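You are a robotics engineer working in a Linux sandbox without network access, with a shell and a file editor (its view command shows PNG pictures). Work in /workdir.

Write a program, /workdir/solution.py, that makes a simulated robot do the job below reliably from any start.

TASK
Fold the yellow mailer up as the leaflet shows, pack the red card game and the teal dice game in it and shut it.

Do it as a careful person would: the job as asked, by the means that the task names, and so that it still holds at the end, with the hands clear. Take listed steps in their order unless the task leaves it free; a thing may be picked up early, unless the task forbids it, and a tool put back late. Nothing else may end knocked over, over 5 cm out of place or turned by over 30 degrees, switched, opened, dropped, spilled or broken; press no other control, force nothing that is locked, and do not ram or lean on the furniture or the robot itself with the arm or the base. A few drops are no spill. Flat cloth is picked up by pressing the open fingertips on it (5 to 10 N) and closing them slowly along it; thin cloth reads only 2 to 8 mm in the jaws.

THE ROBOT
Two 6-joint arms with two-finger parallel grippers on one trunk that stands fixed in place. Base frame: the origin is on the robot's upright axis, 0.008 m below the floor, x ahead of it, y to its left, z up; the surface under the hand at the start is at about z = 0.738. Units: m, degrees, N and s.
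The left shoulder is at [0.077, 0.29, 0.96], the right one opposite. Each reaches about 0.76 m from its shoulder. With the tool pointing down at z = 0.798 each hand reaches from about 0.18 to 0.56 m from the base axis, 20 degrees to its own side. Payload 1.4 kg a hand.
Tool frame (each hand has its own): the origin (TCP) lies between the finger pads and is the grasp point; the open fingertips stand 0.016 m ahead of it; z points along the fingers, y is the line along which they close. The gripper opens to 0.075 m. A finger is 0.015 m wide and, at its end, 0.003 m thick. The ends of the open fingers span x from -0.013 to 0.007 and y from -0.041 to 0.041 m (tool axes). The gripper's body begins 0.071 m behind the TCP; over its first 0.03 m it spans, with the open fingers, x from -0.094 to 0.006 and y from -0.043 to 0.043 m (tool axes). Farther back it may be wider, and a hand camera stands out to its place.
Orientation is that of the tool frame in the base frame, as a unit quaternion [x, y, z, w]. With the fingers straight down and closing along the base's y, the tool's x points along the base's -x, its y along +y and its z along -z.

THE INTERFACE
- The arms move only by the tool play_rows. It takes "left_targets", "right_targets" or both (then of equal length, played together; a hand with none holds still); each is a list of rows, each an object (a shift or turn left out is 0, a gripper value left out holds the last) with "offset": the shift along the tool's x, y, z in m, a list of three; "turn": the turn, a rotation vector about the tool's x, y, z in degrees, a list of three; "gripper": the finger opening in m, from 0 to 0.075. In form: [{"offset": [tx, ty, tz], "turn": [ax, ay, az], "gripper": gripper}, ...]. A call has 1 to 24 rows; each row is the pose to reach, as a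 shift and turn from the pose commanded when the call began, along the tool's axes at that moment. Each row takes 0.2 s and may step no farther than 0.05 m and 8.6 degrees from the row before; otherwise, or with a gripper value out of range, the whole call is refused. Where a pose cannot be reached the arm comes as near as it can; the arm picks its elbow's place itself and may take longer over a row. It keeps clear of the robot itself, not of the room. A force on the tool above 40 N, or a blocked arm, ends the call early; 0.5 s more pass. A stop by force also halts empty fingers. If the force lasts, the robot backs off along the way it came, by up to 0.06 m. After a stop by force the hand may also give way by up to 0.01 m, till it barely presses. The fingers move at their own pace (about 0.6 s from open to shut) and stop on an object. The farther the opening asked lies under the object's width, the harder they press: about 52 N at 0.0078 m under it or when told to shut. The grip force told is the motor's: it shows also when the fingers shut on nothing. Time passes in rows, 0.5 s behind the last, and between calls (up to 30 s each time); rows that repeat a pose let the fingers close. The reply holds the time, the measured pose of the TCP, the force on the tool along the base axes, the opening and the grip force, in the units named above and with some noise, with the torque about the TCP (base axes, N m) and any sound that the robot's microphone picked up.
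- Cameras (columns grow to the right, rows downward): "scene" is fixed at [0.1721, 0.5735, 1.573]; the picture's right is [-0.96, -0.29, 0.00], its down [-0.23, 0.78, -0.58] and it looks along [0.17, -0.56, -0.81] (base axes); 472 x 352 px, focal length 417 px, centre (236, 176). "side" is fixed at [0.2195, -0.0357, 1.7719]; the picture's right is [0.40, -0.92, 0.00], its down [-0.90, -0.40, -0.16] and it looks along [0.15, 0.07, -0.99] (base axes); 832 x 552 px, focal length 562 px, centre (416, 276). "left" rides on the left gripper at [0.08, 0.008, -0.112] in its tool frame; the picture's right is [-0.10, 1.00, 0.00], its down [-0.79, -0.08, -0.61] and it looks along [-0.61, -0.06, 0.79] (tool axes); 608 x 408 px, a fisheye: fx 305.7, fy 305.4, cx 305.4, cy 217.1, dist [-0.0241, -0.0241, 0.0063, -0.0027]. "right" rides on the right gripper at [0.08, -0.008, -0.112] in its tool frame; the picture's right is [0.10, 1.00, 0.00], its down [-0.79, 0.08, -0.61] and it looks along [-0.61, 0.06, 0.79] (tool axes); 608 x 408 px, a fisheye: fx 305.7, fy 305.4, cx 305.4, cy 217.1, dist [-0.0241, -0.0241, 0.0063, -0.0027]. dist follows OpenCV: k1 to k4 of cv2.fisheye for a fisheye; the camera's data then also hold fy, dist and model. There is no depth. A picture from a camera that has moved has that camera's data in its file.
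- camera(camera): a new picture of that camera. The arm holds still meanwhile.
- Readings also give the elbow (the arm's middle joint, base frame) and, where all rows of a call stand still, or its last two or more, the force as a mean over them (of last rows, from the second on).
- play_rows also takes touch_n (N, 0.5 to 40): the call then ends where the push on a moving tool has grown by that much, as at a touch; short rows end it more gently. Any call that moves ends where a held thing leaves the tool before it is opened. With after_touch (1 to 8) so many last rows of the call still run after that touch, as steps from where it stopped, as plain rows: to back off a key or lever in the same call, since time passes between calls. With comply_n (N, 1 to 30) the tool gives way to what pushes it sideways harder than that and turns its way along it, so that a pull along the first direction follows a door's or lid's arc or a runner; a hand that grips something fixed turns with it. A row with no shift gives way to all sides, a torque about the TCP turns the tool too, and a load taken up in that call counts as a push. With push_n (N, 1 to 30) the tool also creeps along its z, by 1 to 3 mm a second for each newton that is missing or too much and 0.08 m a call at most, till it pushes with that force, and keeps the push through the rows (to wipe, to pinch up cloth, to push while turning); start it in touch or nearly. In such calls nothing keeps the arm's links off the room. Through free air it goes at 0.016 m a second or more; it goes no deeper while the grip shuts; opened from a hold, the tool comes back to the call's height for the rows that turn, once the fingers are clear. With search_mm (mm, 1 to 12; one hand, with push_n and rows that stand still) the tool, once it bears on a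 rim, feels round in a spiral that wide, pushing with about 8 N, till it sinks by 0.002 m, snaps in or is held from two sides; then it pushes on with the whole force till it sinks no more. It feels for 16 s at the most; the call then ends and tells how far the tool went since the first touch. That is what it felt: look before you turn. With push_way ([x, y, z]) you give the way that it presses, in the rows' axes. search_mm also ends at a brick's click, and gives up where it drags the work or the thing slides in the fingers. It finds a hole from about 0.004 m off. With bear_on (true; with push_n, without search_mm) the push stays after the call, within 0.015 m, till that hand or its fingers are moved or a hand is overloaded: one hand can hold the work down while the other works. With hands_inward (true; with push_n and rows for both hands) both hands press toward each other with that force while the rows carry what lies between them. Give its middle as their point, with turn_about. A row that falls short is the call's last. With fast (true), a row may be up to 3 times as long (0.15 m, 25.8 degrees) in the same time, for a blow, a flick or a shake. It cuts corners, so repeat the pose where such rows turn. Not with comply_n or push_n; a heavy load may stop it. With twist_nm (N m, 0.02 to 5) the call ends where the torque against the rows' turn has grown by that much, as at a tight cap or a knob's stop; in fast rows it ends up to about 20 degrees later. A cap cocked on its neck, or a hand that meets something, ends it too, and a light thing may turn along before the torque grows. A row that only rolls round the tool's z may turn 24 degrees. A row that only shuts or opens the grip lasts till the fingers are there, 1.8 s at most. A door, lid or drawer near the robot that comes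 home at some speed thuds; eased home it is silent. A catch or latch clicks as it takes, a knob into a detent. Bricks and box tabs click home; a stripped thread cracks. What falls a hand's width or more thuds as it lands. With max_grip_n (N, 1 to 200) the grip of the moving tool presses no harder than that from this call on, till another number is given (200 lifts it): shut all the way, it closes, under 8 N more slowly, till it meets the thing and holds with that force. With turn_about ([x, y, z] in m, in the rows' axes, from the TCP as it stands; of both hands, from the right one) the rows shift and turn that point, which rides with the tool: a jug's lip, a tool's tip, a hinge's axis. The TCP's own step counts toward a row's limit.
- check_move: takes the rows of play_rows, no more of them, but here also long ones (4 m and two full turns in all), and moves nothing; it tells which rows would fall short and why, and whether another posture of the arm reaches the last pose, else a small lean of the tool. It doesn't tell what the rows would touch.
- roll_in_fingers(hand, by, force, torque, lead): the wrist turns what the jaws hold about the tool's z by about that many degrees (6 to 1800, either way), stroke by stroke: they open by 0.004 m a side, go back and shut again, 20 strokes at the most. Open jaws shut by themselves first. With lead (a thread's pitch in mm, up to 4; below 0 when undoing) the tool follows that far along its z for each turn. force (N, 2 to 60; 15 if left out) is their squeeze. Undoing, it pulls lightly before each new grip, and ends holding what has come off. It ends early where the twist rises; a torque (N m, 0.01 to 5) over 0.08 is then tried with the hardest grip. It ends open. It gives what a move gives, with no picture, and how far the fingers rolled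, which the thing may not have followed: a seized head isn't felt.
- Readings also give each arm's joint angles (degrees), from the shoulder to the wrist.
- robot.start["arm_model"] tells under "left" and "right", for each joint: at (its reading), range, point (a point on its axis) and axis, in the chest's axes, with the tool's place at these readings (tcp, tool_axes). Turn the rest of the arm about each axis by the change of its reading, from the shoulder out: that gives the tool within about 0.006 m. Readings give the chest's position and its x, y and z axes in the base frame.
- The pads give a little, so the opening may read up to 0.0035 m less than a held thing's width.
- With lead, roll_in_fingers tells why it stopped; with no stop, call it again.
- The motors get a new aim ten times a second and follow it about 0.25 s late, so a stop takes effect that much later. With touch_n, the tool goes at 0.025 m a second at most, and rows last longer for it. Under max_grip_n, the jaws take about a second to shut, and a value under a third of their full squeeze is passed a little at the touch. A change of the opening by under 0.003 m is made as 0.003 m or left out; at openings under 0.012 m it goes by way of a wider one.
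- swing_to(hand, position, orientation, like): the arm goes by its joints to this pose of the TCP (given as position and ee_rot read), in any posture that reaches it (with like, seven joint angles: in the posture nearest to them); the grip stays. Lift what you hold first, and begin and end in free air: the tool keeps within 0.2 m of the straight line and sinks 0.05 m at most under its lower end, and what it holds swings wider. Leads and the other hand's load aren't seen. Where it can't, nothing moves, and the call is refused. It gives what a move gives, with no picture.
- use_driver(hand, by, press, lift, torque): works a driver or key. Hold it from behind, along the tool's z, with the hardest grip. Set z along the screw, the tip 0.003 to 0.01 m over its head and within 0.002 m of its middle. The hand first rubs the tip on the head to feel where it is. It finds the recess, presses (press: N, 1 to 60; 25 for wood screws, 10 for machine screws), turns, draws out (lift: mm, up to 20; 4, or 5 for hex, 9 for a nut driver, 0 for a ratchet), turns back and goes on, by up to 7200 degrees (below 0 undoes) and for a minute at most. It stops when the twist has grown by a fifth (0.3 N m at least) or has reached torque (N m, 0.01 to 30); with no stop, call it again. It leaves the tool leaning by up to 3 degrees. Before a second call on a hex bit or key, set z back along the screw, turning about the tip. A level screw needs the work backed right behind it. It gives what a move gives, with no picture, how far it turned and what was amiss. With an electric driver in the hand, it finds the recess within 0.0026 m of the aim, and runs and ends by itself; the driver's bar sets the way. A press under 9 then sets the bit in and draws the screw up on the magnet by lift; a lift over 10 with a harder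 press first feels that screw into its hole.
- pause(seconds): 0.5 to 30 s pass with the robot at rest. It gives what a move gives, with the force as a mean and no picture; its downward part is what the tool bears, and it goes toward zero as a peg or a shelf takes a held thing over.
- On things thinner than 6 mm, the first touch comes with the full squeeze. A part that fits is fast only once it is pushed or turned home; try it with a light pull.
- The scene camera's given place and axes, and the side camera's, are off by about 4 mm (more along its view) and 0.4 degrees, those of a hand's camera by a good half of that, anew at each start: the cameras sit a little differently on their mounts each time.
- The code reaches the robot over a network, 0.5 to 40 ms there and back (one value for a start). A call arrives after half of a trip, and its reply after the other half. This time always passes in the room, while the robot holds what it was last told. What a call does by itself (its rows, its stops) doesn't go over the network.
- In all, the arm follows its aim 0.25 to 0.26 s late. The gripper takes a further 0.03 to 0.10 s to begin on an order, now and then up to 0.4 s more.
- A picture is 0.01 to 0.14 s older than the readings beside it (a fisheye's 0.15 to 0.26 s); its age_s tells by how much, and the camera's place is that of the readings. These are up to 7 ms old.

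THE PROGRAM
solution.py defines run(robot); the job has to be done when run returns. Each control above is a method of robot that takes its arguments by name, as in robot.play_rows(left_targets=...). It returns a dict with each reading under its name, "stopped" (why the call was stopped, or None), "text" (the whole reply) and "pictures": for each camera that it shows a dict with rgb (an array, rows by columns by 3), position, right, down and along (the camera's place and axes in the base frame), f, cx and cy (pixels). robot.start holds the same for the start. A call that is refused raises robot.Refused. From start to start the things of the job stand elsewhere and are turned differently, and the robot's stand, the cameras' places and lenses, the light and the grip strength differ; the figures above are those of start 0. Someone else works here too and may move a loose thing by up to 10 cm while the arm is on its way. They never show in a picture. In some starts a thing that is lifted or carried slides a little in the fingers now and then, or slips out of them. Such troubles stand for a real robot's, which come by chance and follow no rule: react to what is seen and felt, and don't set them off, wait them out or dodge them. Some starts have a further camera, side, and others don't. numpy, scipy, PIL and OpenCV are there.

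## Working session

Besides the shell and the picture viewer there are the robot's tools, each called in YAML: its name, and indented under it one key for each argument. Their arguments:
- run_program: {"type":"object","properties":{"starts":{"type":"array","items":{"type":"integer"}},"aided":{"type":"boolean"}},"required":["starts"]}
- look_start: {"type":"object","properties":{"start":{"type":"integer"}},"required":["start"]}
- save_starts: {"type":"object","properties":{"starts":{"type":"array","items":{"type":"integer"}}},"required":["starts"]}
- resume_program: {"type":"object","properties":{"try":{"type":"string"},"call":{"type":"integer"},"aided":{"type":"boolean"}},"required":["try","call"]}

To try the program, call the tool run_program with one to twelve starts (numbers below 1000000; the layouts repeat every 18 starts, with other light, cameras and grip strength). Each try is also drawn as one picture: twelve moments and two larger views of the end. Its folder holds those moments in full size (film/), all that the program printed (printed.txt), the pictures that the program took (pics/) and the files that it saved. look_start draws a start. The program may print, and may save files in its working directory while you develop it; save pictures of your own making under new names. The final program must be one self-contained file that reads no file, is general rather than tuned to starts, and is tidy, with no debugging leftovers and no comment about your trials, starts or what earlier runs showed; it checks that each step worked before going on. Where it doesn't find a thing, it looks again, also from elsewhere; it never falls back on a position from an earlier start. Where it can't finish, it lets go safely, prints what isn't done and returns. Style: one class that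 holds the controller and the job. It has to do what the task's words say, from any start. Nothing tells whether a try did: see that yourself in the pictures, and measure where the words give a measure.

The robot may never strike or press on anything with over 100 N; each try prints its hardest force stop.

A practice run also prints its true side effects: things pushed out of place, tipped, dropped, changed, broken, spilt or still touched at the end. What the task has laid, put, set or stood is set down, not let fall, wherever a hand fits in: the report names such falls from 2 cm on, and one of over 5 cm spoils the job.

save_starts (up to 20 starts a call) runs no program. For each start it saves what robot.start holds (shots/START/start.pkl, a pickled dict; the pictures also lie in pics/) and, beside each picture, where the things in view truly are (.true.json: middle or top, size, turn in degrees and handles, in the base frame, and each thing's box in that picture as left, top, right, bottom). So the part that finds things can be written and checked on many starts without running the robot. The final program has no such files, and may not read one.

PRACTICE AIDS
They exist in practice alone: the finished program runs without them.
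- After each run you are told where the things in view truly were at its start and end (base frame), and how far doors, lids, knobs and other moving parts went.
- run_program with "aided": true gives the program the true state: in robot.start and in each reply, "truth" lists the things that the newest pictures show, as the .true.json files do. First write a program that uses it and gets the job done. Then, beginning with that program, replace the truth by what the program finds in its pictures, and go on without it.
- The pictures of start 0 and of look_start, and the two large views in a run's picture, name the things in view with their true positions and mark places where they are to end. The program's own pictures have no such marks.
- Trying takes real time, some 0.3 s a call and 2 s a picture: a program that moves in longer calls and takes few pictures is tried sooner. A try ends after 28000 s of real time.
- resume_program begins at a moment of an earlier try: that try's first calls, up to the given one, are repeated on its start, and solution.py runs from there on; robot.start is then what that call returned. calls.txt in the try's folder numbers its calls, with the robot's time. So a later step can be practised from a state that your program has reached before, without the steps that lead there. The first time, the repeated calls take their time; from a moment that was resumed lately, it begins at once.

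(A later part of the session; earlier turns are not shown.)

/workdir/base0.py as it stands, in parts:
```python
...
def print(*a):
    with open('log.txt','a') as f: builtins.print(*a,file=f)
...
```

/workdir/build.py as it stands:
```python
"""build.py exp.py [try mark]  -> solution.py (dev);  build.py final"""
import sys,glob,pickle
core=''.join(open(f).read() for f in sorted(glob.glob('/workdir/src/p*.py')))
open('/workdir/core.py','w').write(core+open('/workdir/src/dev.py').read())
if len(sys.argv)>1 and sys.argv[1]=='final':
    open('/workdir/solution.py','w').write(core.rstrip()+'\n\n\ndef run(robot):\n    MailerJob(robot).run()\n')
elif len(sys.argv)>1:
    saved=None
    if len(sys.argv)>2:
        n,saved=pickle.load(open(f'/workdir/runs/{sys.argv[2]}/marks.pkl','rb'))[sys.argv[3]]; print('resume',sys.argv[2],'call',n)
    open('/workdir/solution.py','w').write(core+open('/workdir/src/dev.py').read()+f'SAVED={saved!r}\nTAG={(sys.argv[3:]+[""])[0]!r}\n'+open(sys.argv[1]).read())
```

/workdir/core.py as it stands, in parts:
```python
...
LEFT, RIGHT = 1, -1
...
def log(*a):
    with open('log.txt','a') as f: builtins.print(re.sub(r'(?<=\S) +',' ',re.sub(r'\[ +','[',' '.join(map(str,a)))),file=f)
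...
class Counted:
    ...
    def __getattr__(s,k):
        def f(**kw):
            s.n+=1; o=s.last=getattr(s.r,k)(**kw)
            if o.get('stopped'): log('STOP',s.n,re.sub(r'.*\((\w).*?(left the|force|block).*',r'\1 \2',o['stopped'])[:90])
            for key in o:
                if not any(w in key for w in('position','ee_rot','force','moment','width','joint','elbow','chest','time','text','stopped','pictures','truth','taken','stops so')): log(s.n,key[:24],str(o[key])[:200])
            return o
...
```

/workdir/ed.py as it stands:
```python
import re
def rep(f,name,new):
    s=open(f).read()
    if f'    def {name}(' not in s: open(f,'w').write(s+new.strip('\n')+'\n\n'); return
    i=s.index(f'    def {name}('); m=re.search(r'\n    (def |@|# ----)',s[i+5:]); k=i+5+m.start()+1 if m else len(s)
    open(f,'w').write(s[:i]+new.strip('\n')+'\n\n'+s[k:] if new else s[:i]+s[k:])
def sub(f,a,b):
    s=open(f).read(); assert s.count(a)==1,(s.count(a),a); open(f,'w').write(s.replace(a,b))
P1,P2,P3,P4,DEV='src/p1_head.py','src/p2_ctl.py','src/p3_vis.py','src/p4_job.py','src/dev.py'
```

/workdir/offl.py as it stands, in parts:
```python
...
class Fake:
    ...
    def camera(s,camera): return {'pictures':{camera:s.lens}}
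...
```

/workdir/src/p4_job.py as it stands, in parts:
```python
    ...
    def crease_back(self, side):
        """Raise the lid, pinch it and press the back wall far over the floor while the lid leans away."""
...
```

View /workdir/v/f.png

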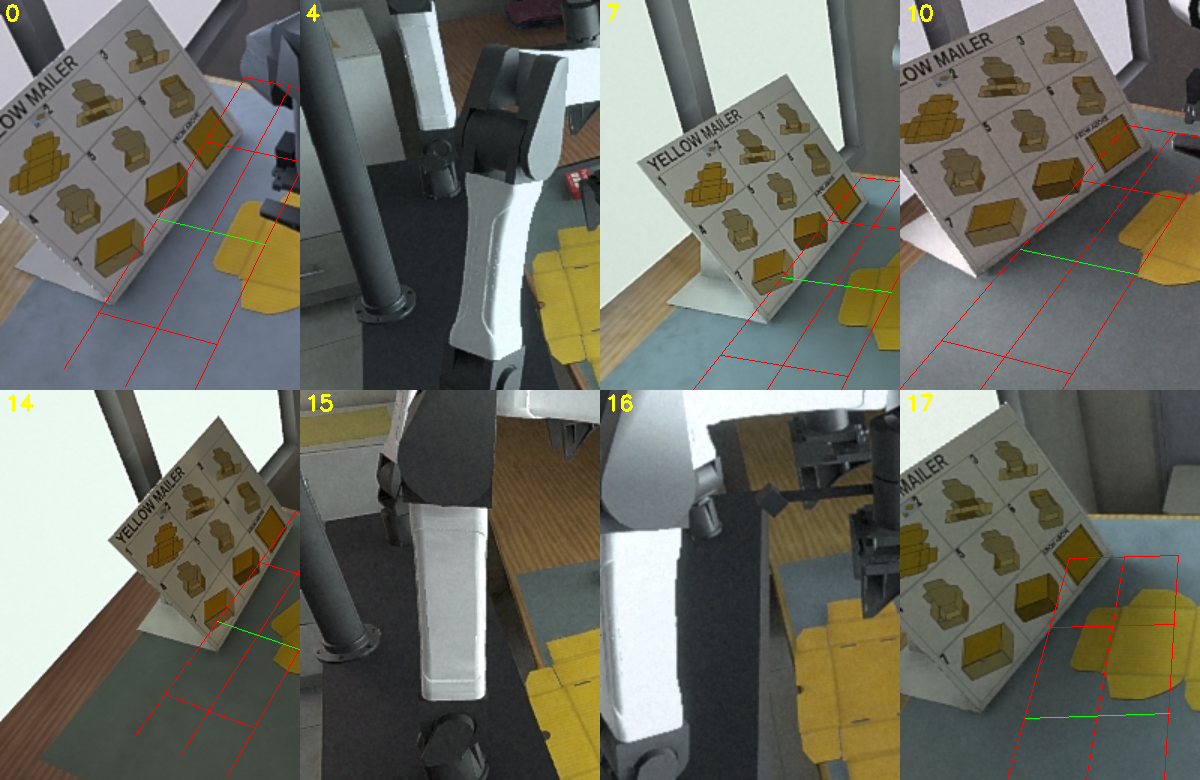

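```bash
cd /workdir && cat > /tmp/a.py <<'E'
from ed import *
sub(DEV,"log(s.n,key[:24],str(o[key])[:200])","log(s.n,key.replace(' on something, up to','')[:34],str(o[key])[:200])\n            if 'leant' in o['text'] and k!='camera' and getattr(s,'peek',0): log(o['stopped'],o['right_joint angles'],o['left_joint angles']); s.camera(camera='side'); s.camera(camera='scene')")
E
PYTHONPATH=. python /tmp/a.py; cat > e16.py <<'E'
def experiment(j):
    j.robot.peek=1; j.crease_back(RIGHT)
E
python build.py e16.py 091_start46 back86
```

```text
resume 091_start46 call 180
```

resume_program:
  try: "091_start46"
  call: 180
  aided: true

```text
start 46: the program ran to its end; ended at 299 s after 30 calls; force stops 0; side effects: none; picture: runs/092_start46/film.png
truly, at the start (base frame, m): yellow mailer middle [0.248, -0.092, 0.736], turned -97.0 degrees; red card game middle [0.355, 0.287, 0.745], turned -93.0 degrees; yellow mailer inside top [0.252, -0.093, 0.737], turned -97.0 degrees; teal dice game middle [0.326, -0.374, 0.746], turned -98.0 degrees; yellow mailer left inner wall middle [0.27, 0.095, 0.736], turned to 0.0 degrees (shut 90.0, open 0.0); yellow mailer right back ear middle [0.326, -0.22, 0.736], turned to 0.0 degrees (shut 90.0, open 0.0); yellow mailer left wall top middle [0.266, 0.063, 0.736], turned to 0.0 degrees (shut 90.0, open 0.0); yellow mailer right wall top middle [0.23, -0.247, 0.736], turned to 0.0 degrees (shut 90.0, open 0.0); yellow mailer right inner wall middle [0.227, -0.279, 0.736], turned to 0.0 degrees (shut 90.0, open 0.0); yellow mailer left back ear middle [0.354, 0.015, 0.736], turned to 0.0 degrees (shut 90.0, open 0.0); yellow mailer right outer wall middle [0.234, -0.214, 0.736], turned to 0.0 degrees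 (shut 90.0, open 0.0); yellow mailer left outer wall middle [0.262, 0.03, 0.736], turned to 0.0 degrees (shut 90.0, open 0.0); yellow mailer right lid wing middle [0.422, -0.217, 0.736], turned to 0.0 degrees (shut 90.0, open 0.0); yellow mailer left lid wing middle [0.446, -0.01, 0.736], turned to 0.0 degrees (shut 90.0, open 0.0); yellow mailer left front ear middle [0.17, 0.036, 0.736], turned to -0.0 degrees (shut 90.0, open 0.0); yellow mailer right front ear middle [0.143, -0.199, 0.736], turned to -0.0 degrees (shut 90.0, open 0.0)
truly, at the end (base frame, m): yellow mailer middle [0.405, -0.013, 0.736], turned -92.0 degrees; red card game middle [0.355, 0.287, 0.745], turned -93.0 degrees; yellow mailer inside top [0.409, -0.013, 0.737], turned -92.0 degrees; teal dice game middle [0.326, -0.374, 0.746], turned -98.0 degrees; yellow mailer left inner wall middle [0.411, 0.175, 0.736], turned to 0.3 degrees (shut 90.0, open 0.0); yellow mailer left wall top middle [0.41, 0.142, 0.736], turned to -0.3 degrees (shut 90.0, open 0.0); yellow mailer right lid wing middle [0.494, -0.12, 0.853], turned to 9.2 degrees (shut 90.0, open 0.0); yellow mailer left outer wall middle [0.409, 0.11, 0.736], turned to 0.0 degrees (shut 90.0, open 0.0); yellow mailer left back ear middle [0.491, 0.096, 0.764], turned to -39.4 degrees (shut 90.0, open 0.0); yellow mailer left front ear middle [0.337, 0.107, 0.764], turned to -12.5 degrees (shut 90.0, open 0.0); yellow mailer left lid wing middle [0.503, 0.088, 0.851], turned to 0.0 degrees (shut 90.0, open 0.0); yellow mailer right back ear middle [0.484, -0.128, 0.764], turned to -39.4 degrees (shut 90.0, open 0.0); yellow mailer right inner wall middle [0.4, -0.201, 0.736], turned to -0.0 degrees (shut 90.0, open 0.0); yellow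 mailer right wall top middle [0.401, -0.169, 0.736], turned to 0.1 degrees (shut 90.0, open 0.0); yellow mailer right outer wall middle [0.402, -0.136, 0.736], turned to 0.1 degrees (shut 90.0, open 0.0); yellow mailer lid middle [0.499, -0.016, 0.85], turned to -27.2 degrees (shut 90.0, open 0.0)
truly, parts that move: yellow mailer left inner wall turns from 90 (shut) to 0 (open) degrees: 0 at the start, 0 to 1 on the way, 0.3 at the end; yellow mailer right back ear turns from 90 (shut) to 0 (open) degrees: 0 at the start, -77.4 to 0.1 on the way, -39.4 at the end; yellow mailer left wall top turns from 90 (shut) to 0 (open) degrees: 0 at the start, -0.3 to 0.6 on the way, -0.3 at the end; yellow mailer right wall top turns from 90 (shut) to 0 (open) degrees: 0 at the start, 0 to 0.1 on the way, 0.1 at the end; yellow mailer right inner wall turns from 90 (shut) to 0 (open) degrees: 0 at the start, 0 to 0 on the way, -0 at the end; yellow mailer left back ear turns from 90 (shut) to 0 (open) degrees: 0 at the start, -77.4 to 0 on the way, -39.4 at the end; yellow mailer right outer wall turns from 90 (shut) to 0 (open) degrees: 0 at the start, 0 to 0.6 on the way, 0.1 at the end; yellow mailer left outer wall turns from 90 (shut) to 0 (open) degrees: 0 at the start, -2.1 to 1.4 on the way, 0 at the end
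```

```bash
cd /workdir && cut -c1-300 runs/092_start46/log.txt; ls runs/092_start46/pics | tail -8
```

```text
END t 298.8 calls 210 lid=-27 Lt=-0 Lfe=-12 Lbe=-39 Rbe=-39 Rw=9 M[405 -13 736] -2 red[355 287 745] -93 teal[326 -374 746] -98
211_right.json
211_right.png
```

```bash
cd /workdir && python - <<'E'
import cv2,numpy as np,glob
for r in ('091_start46','092_start46'):
    F=sorted(glob.glob(f'runs/{r}/film/*.png')); a=cv2.imread(F[0],0).astype(np.float32); h,w=a.shape; o=[]
    for f in F[1:]:
        b=cv2.imread(f,0).astype(np.float32); s=(slice(int(.25*h),int(.55*h)),slice(int(.1*w),int(.28*w)))
        d,_=cv2.phaseCorrelate(a[s].copy(),b[s].copy()); o.append('%s:%.1f,%.1f'%(f.split('_')[-1][:-4],*d))
    print(r,a.shape,*o)
E
python tr.py 092_start46 185 187 | cut -c1-100; grep -E "^ *(18[3-7])\b" runs/092_start46/calls.txt; sed -n 170,200p src/p1_head.py
```

```text
091_start46 (400, 640) 45s:0.0,0.0 85s:0.0,0.0 125s:0.1,0.0 177s:0.0,0.0 249s:0.1,0.0 346s:-0.5,0.2 477s:-0.5,0.2 653s:-0.5,0.2 763s:-0.5,0.2 895s:-0.5,0.2 1041s:-0.7,0.3
092_start46 (400, 640) 22s:0.1,0.0 45s:0.0,0.0 64s:0.0,0.0 85s:0.0,0.0 103s:0.0,0.0 133s:0.0,0.0 158s:0.0,0.0 187s:0.1,0.0 224s:0.1,0.0 262s:0.1,0.0 299s:-1.0,0.5
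183 256.7 s play_rows
184 258.6 s play_rows
185 261.9 s play_rows
186 264.5 s play_rows
187 265.8 s play_rows
def arm_chain(side, joints):
    """The tool's pose at these joint angles, and the places of shoulder, elbow and both wrist joints."""
    axes = turn(Z, -side * joints[0])
    places = [np.array([60.0, 300.0 * side, 960.0]) + axes @ [20, 0, 0]]
    for angle, link in ((joints[1], [0, 0, 264]), (joints[2] - 90, [245, 0, 60]), (joints[3], [74, 0, 0])):
        axes = axes @ turn(Y, angle)
        places.append(places[-1] + axes @ link)
    axes = axes @ turn(Z, side * (joints[4] - 90)) @ turn(X, -side * joints[5]) @ turn(Y, 90)
    return pose(axes, places[-1] + axes @ [44, 0, 166.4]), places


def arm_joints(side, tool):
    """The joint angles that put the tool at this pose, whatever their ranges."""
    axes = tool[:3, :3]
    wrist = carry(tool, [-44, 0, -166.4]) - [60, 300 * side, 960]
    heading = np.degrees(np.arctan2(wrist[1], wrist[0]))
    plane = turn(Z, heading)
    along = plane.T @ axes[:, 2]
    yaw, pitch = np.degrees([np.arcsin(np.clip(along[1], -1, 1)), np.arctan2(-along[2], along[0])])
    hand = plane @ turn(Y, pitch)
    rest = (hand @ turn(Z, yaw)).T @ axes @ turn(Y, -90)
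    out, _, up = plane.T @ (wrist - hand @ [74, 0, 0]) - [20, 0, 0]
    upper, fore, span = 264.0, np.hypot(245, 60), np.hypot(out, up)
    lift = np.arccos(np.clip((upper ** 2 + span ** 2 - fore ** 2) / (2 * upper * span), -1, 1))
    bend = np.arccos(np.clip((upper ** 2 + fore ** 2 - span ** 2) / (2 * upper * fore), -1, 1))
    shoulder = 90 - np.degrees(np.arctan2(up, out) + lift)
    elbow = 180 - np.degrees(bend - np.arctan2(60, 245))
    roll = np.degrees(np.arctan2(rest[2, 1], rest[1, 1]))
    return np.array([-side * heading, shoulder, elbow, pitch - shoulder - elbow + 90, 90 + side * yaw, -side * roll])


  File "/workdir/tr.py", line 5, in <module>
    M=pickle.load(open(f'runs/{run}/marks.pkl','rb'))
                  ~~~~^^^^^^^^^^^^^^^^^^^^^^^^^^^^^^
FileNotFoundError: [Errno 2] No such file or directory: 'runs/092_start46/marks.pkl'
```

```bash
cd /workdir && cat > solution.py <<'E'
def run(robot):
    s=robot.start
    print(s['stopped'],[k for k in s if 'leant' in k],s['right_joint angles'],s['right_elbow'],s['right_ft_force'])
    robot.camera(camera='scene'); robot.camera(camera='side'); robot.camera(camera='left')
E
```

```text
(no output)
```

resume_program:
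  try: "091_start46"
  call: 186

```text
start 46: the program ran to its end; ended at 264 s after 3 calls; force stops 0; side effects: mailer left inner is still touched; picture: runs/093_start46/film.png
truly, at the start (base frame, m): yellow mailer middle [0.248, -0.092, 0.736], turned -97.0 degrees; red card game middle [0.355, 0.287, 0.745], turned -93.0 degrees; yellow mailer inside top [0.252, -0.093, 0.737], turned -97.0 degrees; teal dice game middle [0.326, -0.374, 0.746], turned -98.0 degrees; yellow mailer left inner wall middle [0.27, 0.095, 0.736], turned to 0.0 degrees (shut 90.0, open 0.0); yellow mailer right back ear middle [0.326, -0.22, 0.736], turned to 0.0 degrees (shut 90.0, open 0.0); yellow mailer left wall top middle [0.266, 0.063, 0.736], turned to 0.0 degrees (shut 90.0, open 0.0); yellow mailer right wall top middle [0.23, -0.247, 0.736], turned to 0.0 degrees (shut 90.0, open 0.0); yellow mailer right inner wall middle [0.227, -0.279, 0.736], turned to 0.0 degrees (shut 90.0, open 0.0); yellow mailer left back ear middle [0.354, 0.015, 0.736], turned to 0.0 degrees (shut 90.0, open 0.0); yellow mailer right outer wall middle [0.234, -0.214, 0.736], turned to 0.0 degrees (shut 90.0, open 0.0); yellow mailer left outer wall middle [0.262, 0.03, 0.736], turned to 0.0 degrees (shut 90.0, open 0.0); yellow mailer right lid wing middle [0.422, -0.217, 0.736], turned to 0.0 degrees (shut 90.0, open 0.0); yellow mailer left lid wing middle [0.446, -0.01, 0.736], turned to 0.0 degrees (shut 90.0, open 0.0); yellow mailer left front ear middle [0.17, 0.036, 0.736], turned to -0.0 degrees (shut 90.0, open 0.0); yellow mailer right front ear middle [0.143, -0.199, 0.736], turned to -0.0 degrees (shut 90.0, open 0.0)
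truly, at the end (base frame, m): yellow mailer middle [0.406, -0.014, 0.736], turned -92.0 degrees; red card game middle [0.355, 0.287, 0.745], turned -93.0 degrees; yellow mailer inside top [0.41, -0.015, 0.737], turned -92.0 degrees; teal dice game middle [0.326, -0.374, 0.746], turned -98.0 degrees; yellow mailer left inner wall middle [0.411, 0.174, 0.736], turned to 0.1 degrees (shut 90.0, open 0.0); yellow mailer left wall top middle [0.41, 0.141, 0.736], turned to -0.1 degrees (shut 90.0, open 0.0); yellow mailer right lid wing middle [0.57, -0.121, 0.804], turned to 23.3 degrees (shut 90.0, open 0.0); yellow mailer left outer wall middle [0.409, 0.109, 0.736], turned to 0.0 degrees (shut 90.0, open 0.0); yellow mailer right back ear middle [0.491, -0.135, 0.749], turned to -1.4 degrees (shut 90.0, open 0.0); yellow mailer left back ear middle [0.498, 0.101, 0.75], turned to 0.0 degrees (shut 90.0, open 0.0); yellow mailer left front ear middle [0.337, 0.105, 0.764], turned to -12.5 degrees (shut 90.0, open 0.0); yellow mailer right inner wall middle [0.4, -0.203, 0.736], turned to -0.0 degrees (shut 90.0, open 0.0); yellow mailer right wall top middle [0.401, -0.17, 0.736], turned to 0.1 degrees (shut 90.0, open 0.0); yellow mailer right outer wall middle [0.402, -0.137, 0.736], turned to 0.0 degrees (shut 90.0, open 0.0); yellow mailer lid middle [0.575, -0.019, 0.796], turned to -1.1 degrees (shut 90.0, open 0.0); yellow mailer left lid wing middle [0.58, 0.084, 0.796], turned to 0.0 degrees (shut 90.0, open 0.0)
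truly, parts that move: yellow mailer left inner wall turns from 90 (shut) to 0 (open) degrees: 0 at the start, 0 to 0.1 on the way, 0.1 at the end; yellow mailer right back ear turns from 90 (shut) to 0 (open) degrees: 0 at the start, -1.4 to 0 on the way, -1.4 at the end; yellow mailer left wall top turns from 90 (shut) to 0 (open) degrees: 0 at the start, -0.1 to 0.2 on the way, -0.1 at the end; yellow mailer right wall top turns from 90 (shut) to 0 (open) degrees: 0 at the start, 0 to 0.1 on the way, 0.1 at the end; yellow mailer right inner wall turns from 90 (shut) to 0 (open) degrees: 0 at the start, 0 to 0 on the way, -0 at the end; yellow mailer left back ear turns from 90 (shut) to 0 (open) degrees: 0 at the start, 0 to 0 on the way, 0 at the end; yellow mailer right outer wall turns from 90 (shut) to 0 (open) degrees: 0 at the start, 0 to 0 on the way, 0 at the end; yellow mailer left outer wall turns from 90 (shut) to 0 (open) degrees: 0 at the start, 0 to 0 on the way, 0 at the end
stopped in row 6 (right hand): the arm was blocked; the commanded pose is now the measured one ['the right forearm leant on something, up to 10 N'] [-3.6, 74.6, 0.0, 42.7, 62.2, 22.8, -26.7] [0.334, -0.317, 1.03] [0.2, 0.5, -0.2]
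```

```bash
cd /workdir && ls && wc -l src/*.py && cat build.py
```

```text
base0.py
build.py
cal1.pkl
cal1.py
cal2.pkl
cal2.py
cal3.py
cal4.py
core.py
d.sh
d1.py
d2.py
dry.py
e1.py
e10.py
e11.py
e12.py
e13.py
e14.py
e15.py
e16.py
e2.py
e3.py
e4.py
e5.py
e6.py
e7.py
e8.py
e9.py
ed.py
fake.py
fr.py
k1.py
k2.py
kin0.py
lag.py
last.sh
lg.sh
lg2.sh
lib_dev.py
mont.py
nk.py
offl.py
opt.py
ov.py
pairs.py
pics
rec.pkl
rs.py
rs2.py
runs
seq.py
seq2.py
sh.sh
shots
show.sh
solution.py
src
src_059
src_062
src_072
src_076
src_081
src_091
start0
t.py
t1.py
t10.py
t11.py
t12.py
t13.pkl
t13.py
t14.py
t15.py
t16.py
t17.py
t2.pkl
t2.py
t3.py
t4.py
t5.py
t6.py
t7.py
t8.py
t9.py
tab.py
tg.py
tr.py
v
vl.sh
  106 src/dev.py
  342 src/p1_head.py
  246 src/p2_ctl.py
  354 src/p3_vis.py
  540 src/p4_job.py
 1588 total
"""build.py exp.py [try mark]  -> solution.py (dev);  build.py final"""
import sys,glob,pickle
core=''.join(open(f).read() for f in sorted(glob.glob('/workdir/src/p*.py')))
open('/workdir/core.py','w').write(core+open('/workdir/src/dev.py').read())
if len(sys.argv)>1 and sys.argv[1]=='final':
    open('/workdir/solution.py','w').write(core.rstrip()+'\n\n\ndef run(robot):\n    MailerJob(robot).run()\n')
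elif len(sys.argv)>1:
    saved=None
    if len(sys.argv)>2:
        n,saved=pickle.load(open(f'/workdir/runs/{sys.argv[2]}/marks.pkl','rb'))[sys.argv[3]]; print('resume',sys.argv[2],'call',n)
    open('/workdir/solution.py','w').write(core+open('/workdir/src/dev.py').read()+f'SAVED={saved!r}\nTAG={(sys.argv[3:]+[""])[0]!r}\n'+open(sys.argv[1]).read())
```

```bash
cd /workdir && ls runs/093_start46/pics | head; grep -n "def " src/p4_job.py
```

```text
220_scene.json
220_scene.png
221_side.json
221_side.png
222_left.json
222_left.png
3:    def find_blank(self):
18:    def calibrate(self):
37:    def hold(self, side, point=at(25, 20, CARD, 38, 20, 90)):
43:    def park(self, side):
47:    def nick(self, side, anchor, width, angle):
49:        def rocked(by):
72:    def slide(self, goal):
94:    def make_room(self, ahead, *sides):
96:        def cost(place):
113:    def lift_lid(self, side):
115:        def under(a):
127:    def crease_back(self, side):
129:        def under(a, across=80.0):
134:        def pinched(a, lean=None, gap=CARD, out=0.0):
159:    def crease_front(self, side):
161:        def against(a):
176:    def crease_back_ear(self, side):
178:        def against(a):
191:    def crease_front_ear(self, side):
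193:        def against(a):
205:    def stroke(self, side, path, first, last, back):
207:        def outside(point, up):
216:    def square(self, side, wall):
223:    def roll_wall(self, side):
225:        def astride(height):
239:    def curl_wall(self, side):
241:        def against(outer, top, inner, place, tilt, pitch, gap, push, pull):
245:        def lifted(a):
249:        def curled(a):
266:    def refold_wall(self, side):
268:        def behind(a):
280:    def seat_tabs(self, side):
297:    def press_tabs(self, side):
306:    def pinch(self, side, grasp, lid):
318:    def let_go(self, side, gap=40.0, distance=70.0):
322:    def crease_wing(self, side):
324:        def against(a):
346:    def hold_rim(self, side, force=17.0):
353:    def crease_tuck(self, side):
363:    def shut_lid(self, side):
365:        def on_lid(lid, press):
368:        def on_tuck(lid, tuck, astride=False):
395:    def grasp_for(self, side, game):
403:    def approach(self, side, colour):
417:    def pack(self, colour):
444:    def check_games(self, newest):
461:    def insist(self, what, done, action, expected):
473:    def fold(self, least, expected, action, *arguments):
479:    def raise_ends(self):
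502:    def raise_sides(self):
513:    def pack_games(self):
518:    def close(self):
525:    def survey(self):
530:    def run(self):
```

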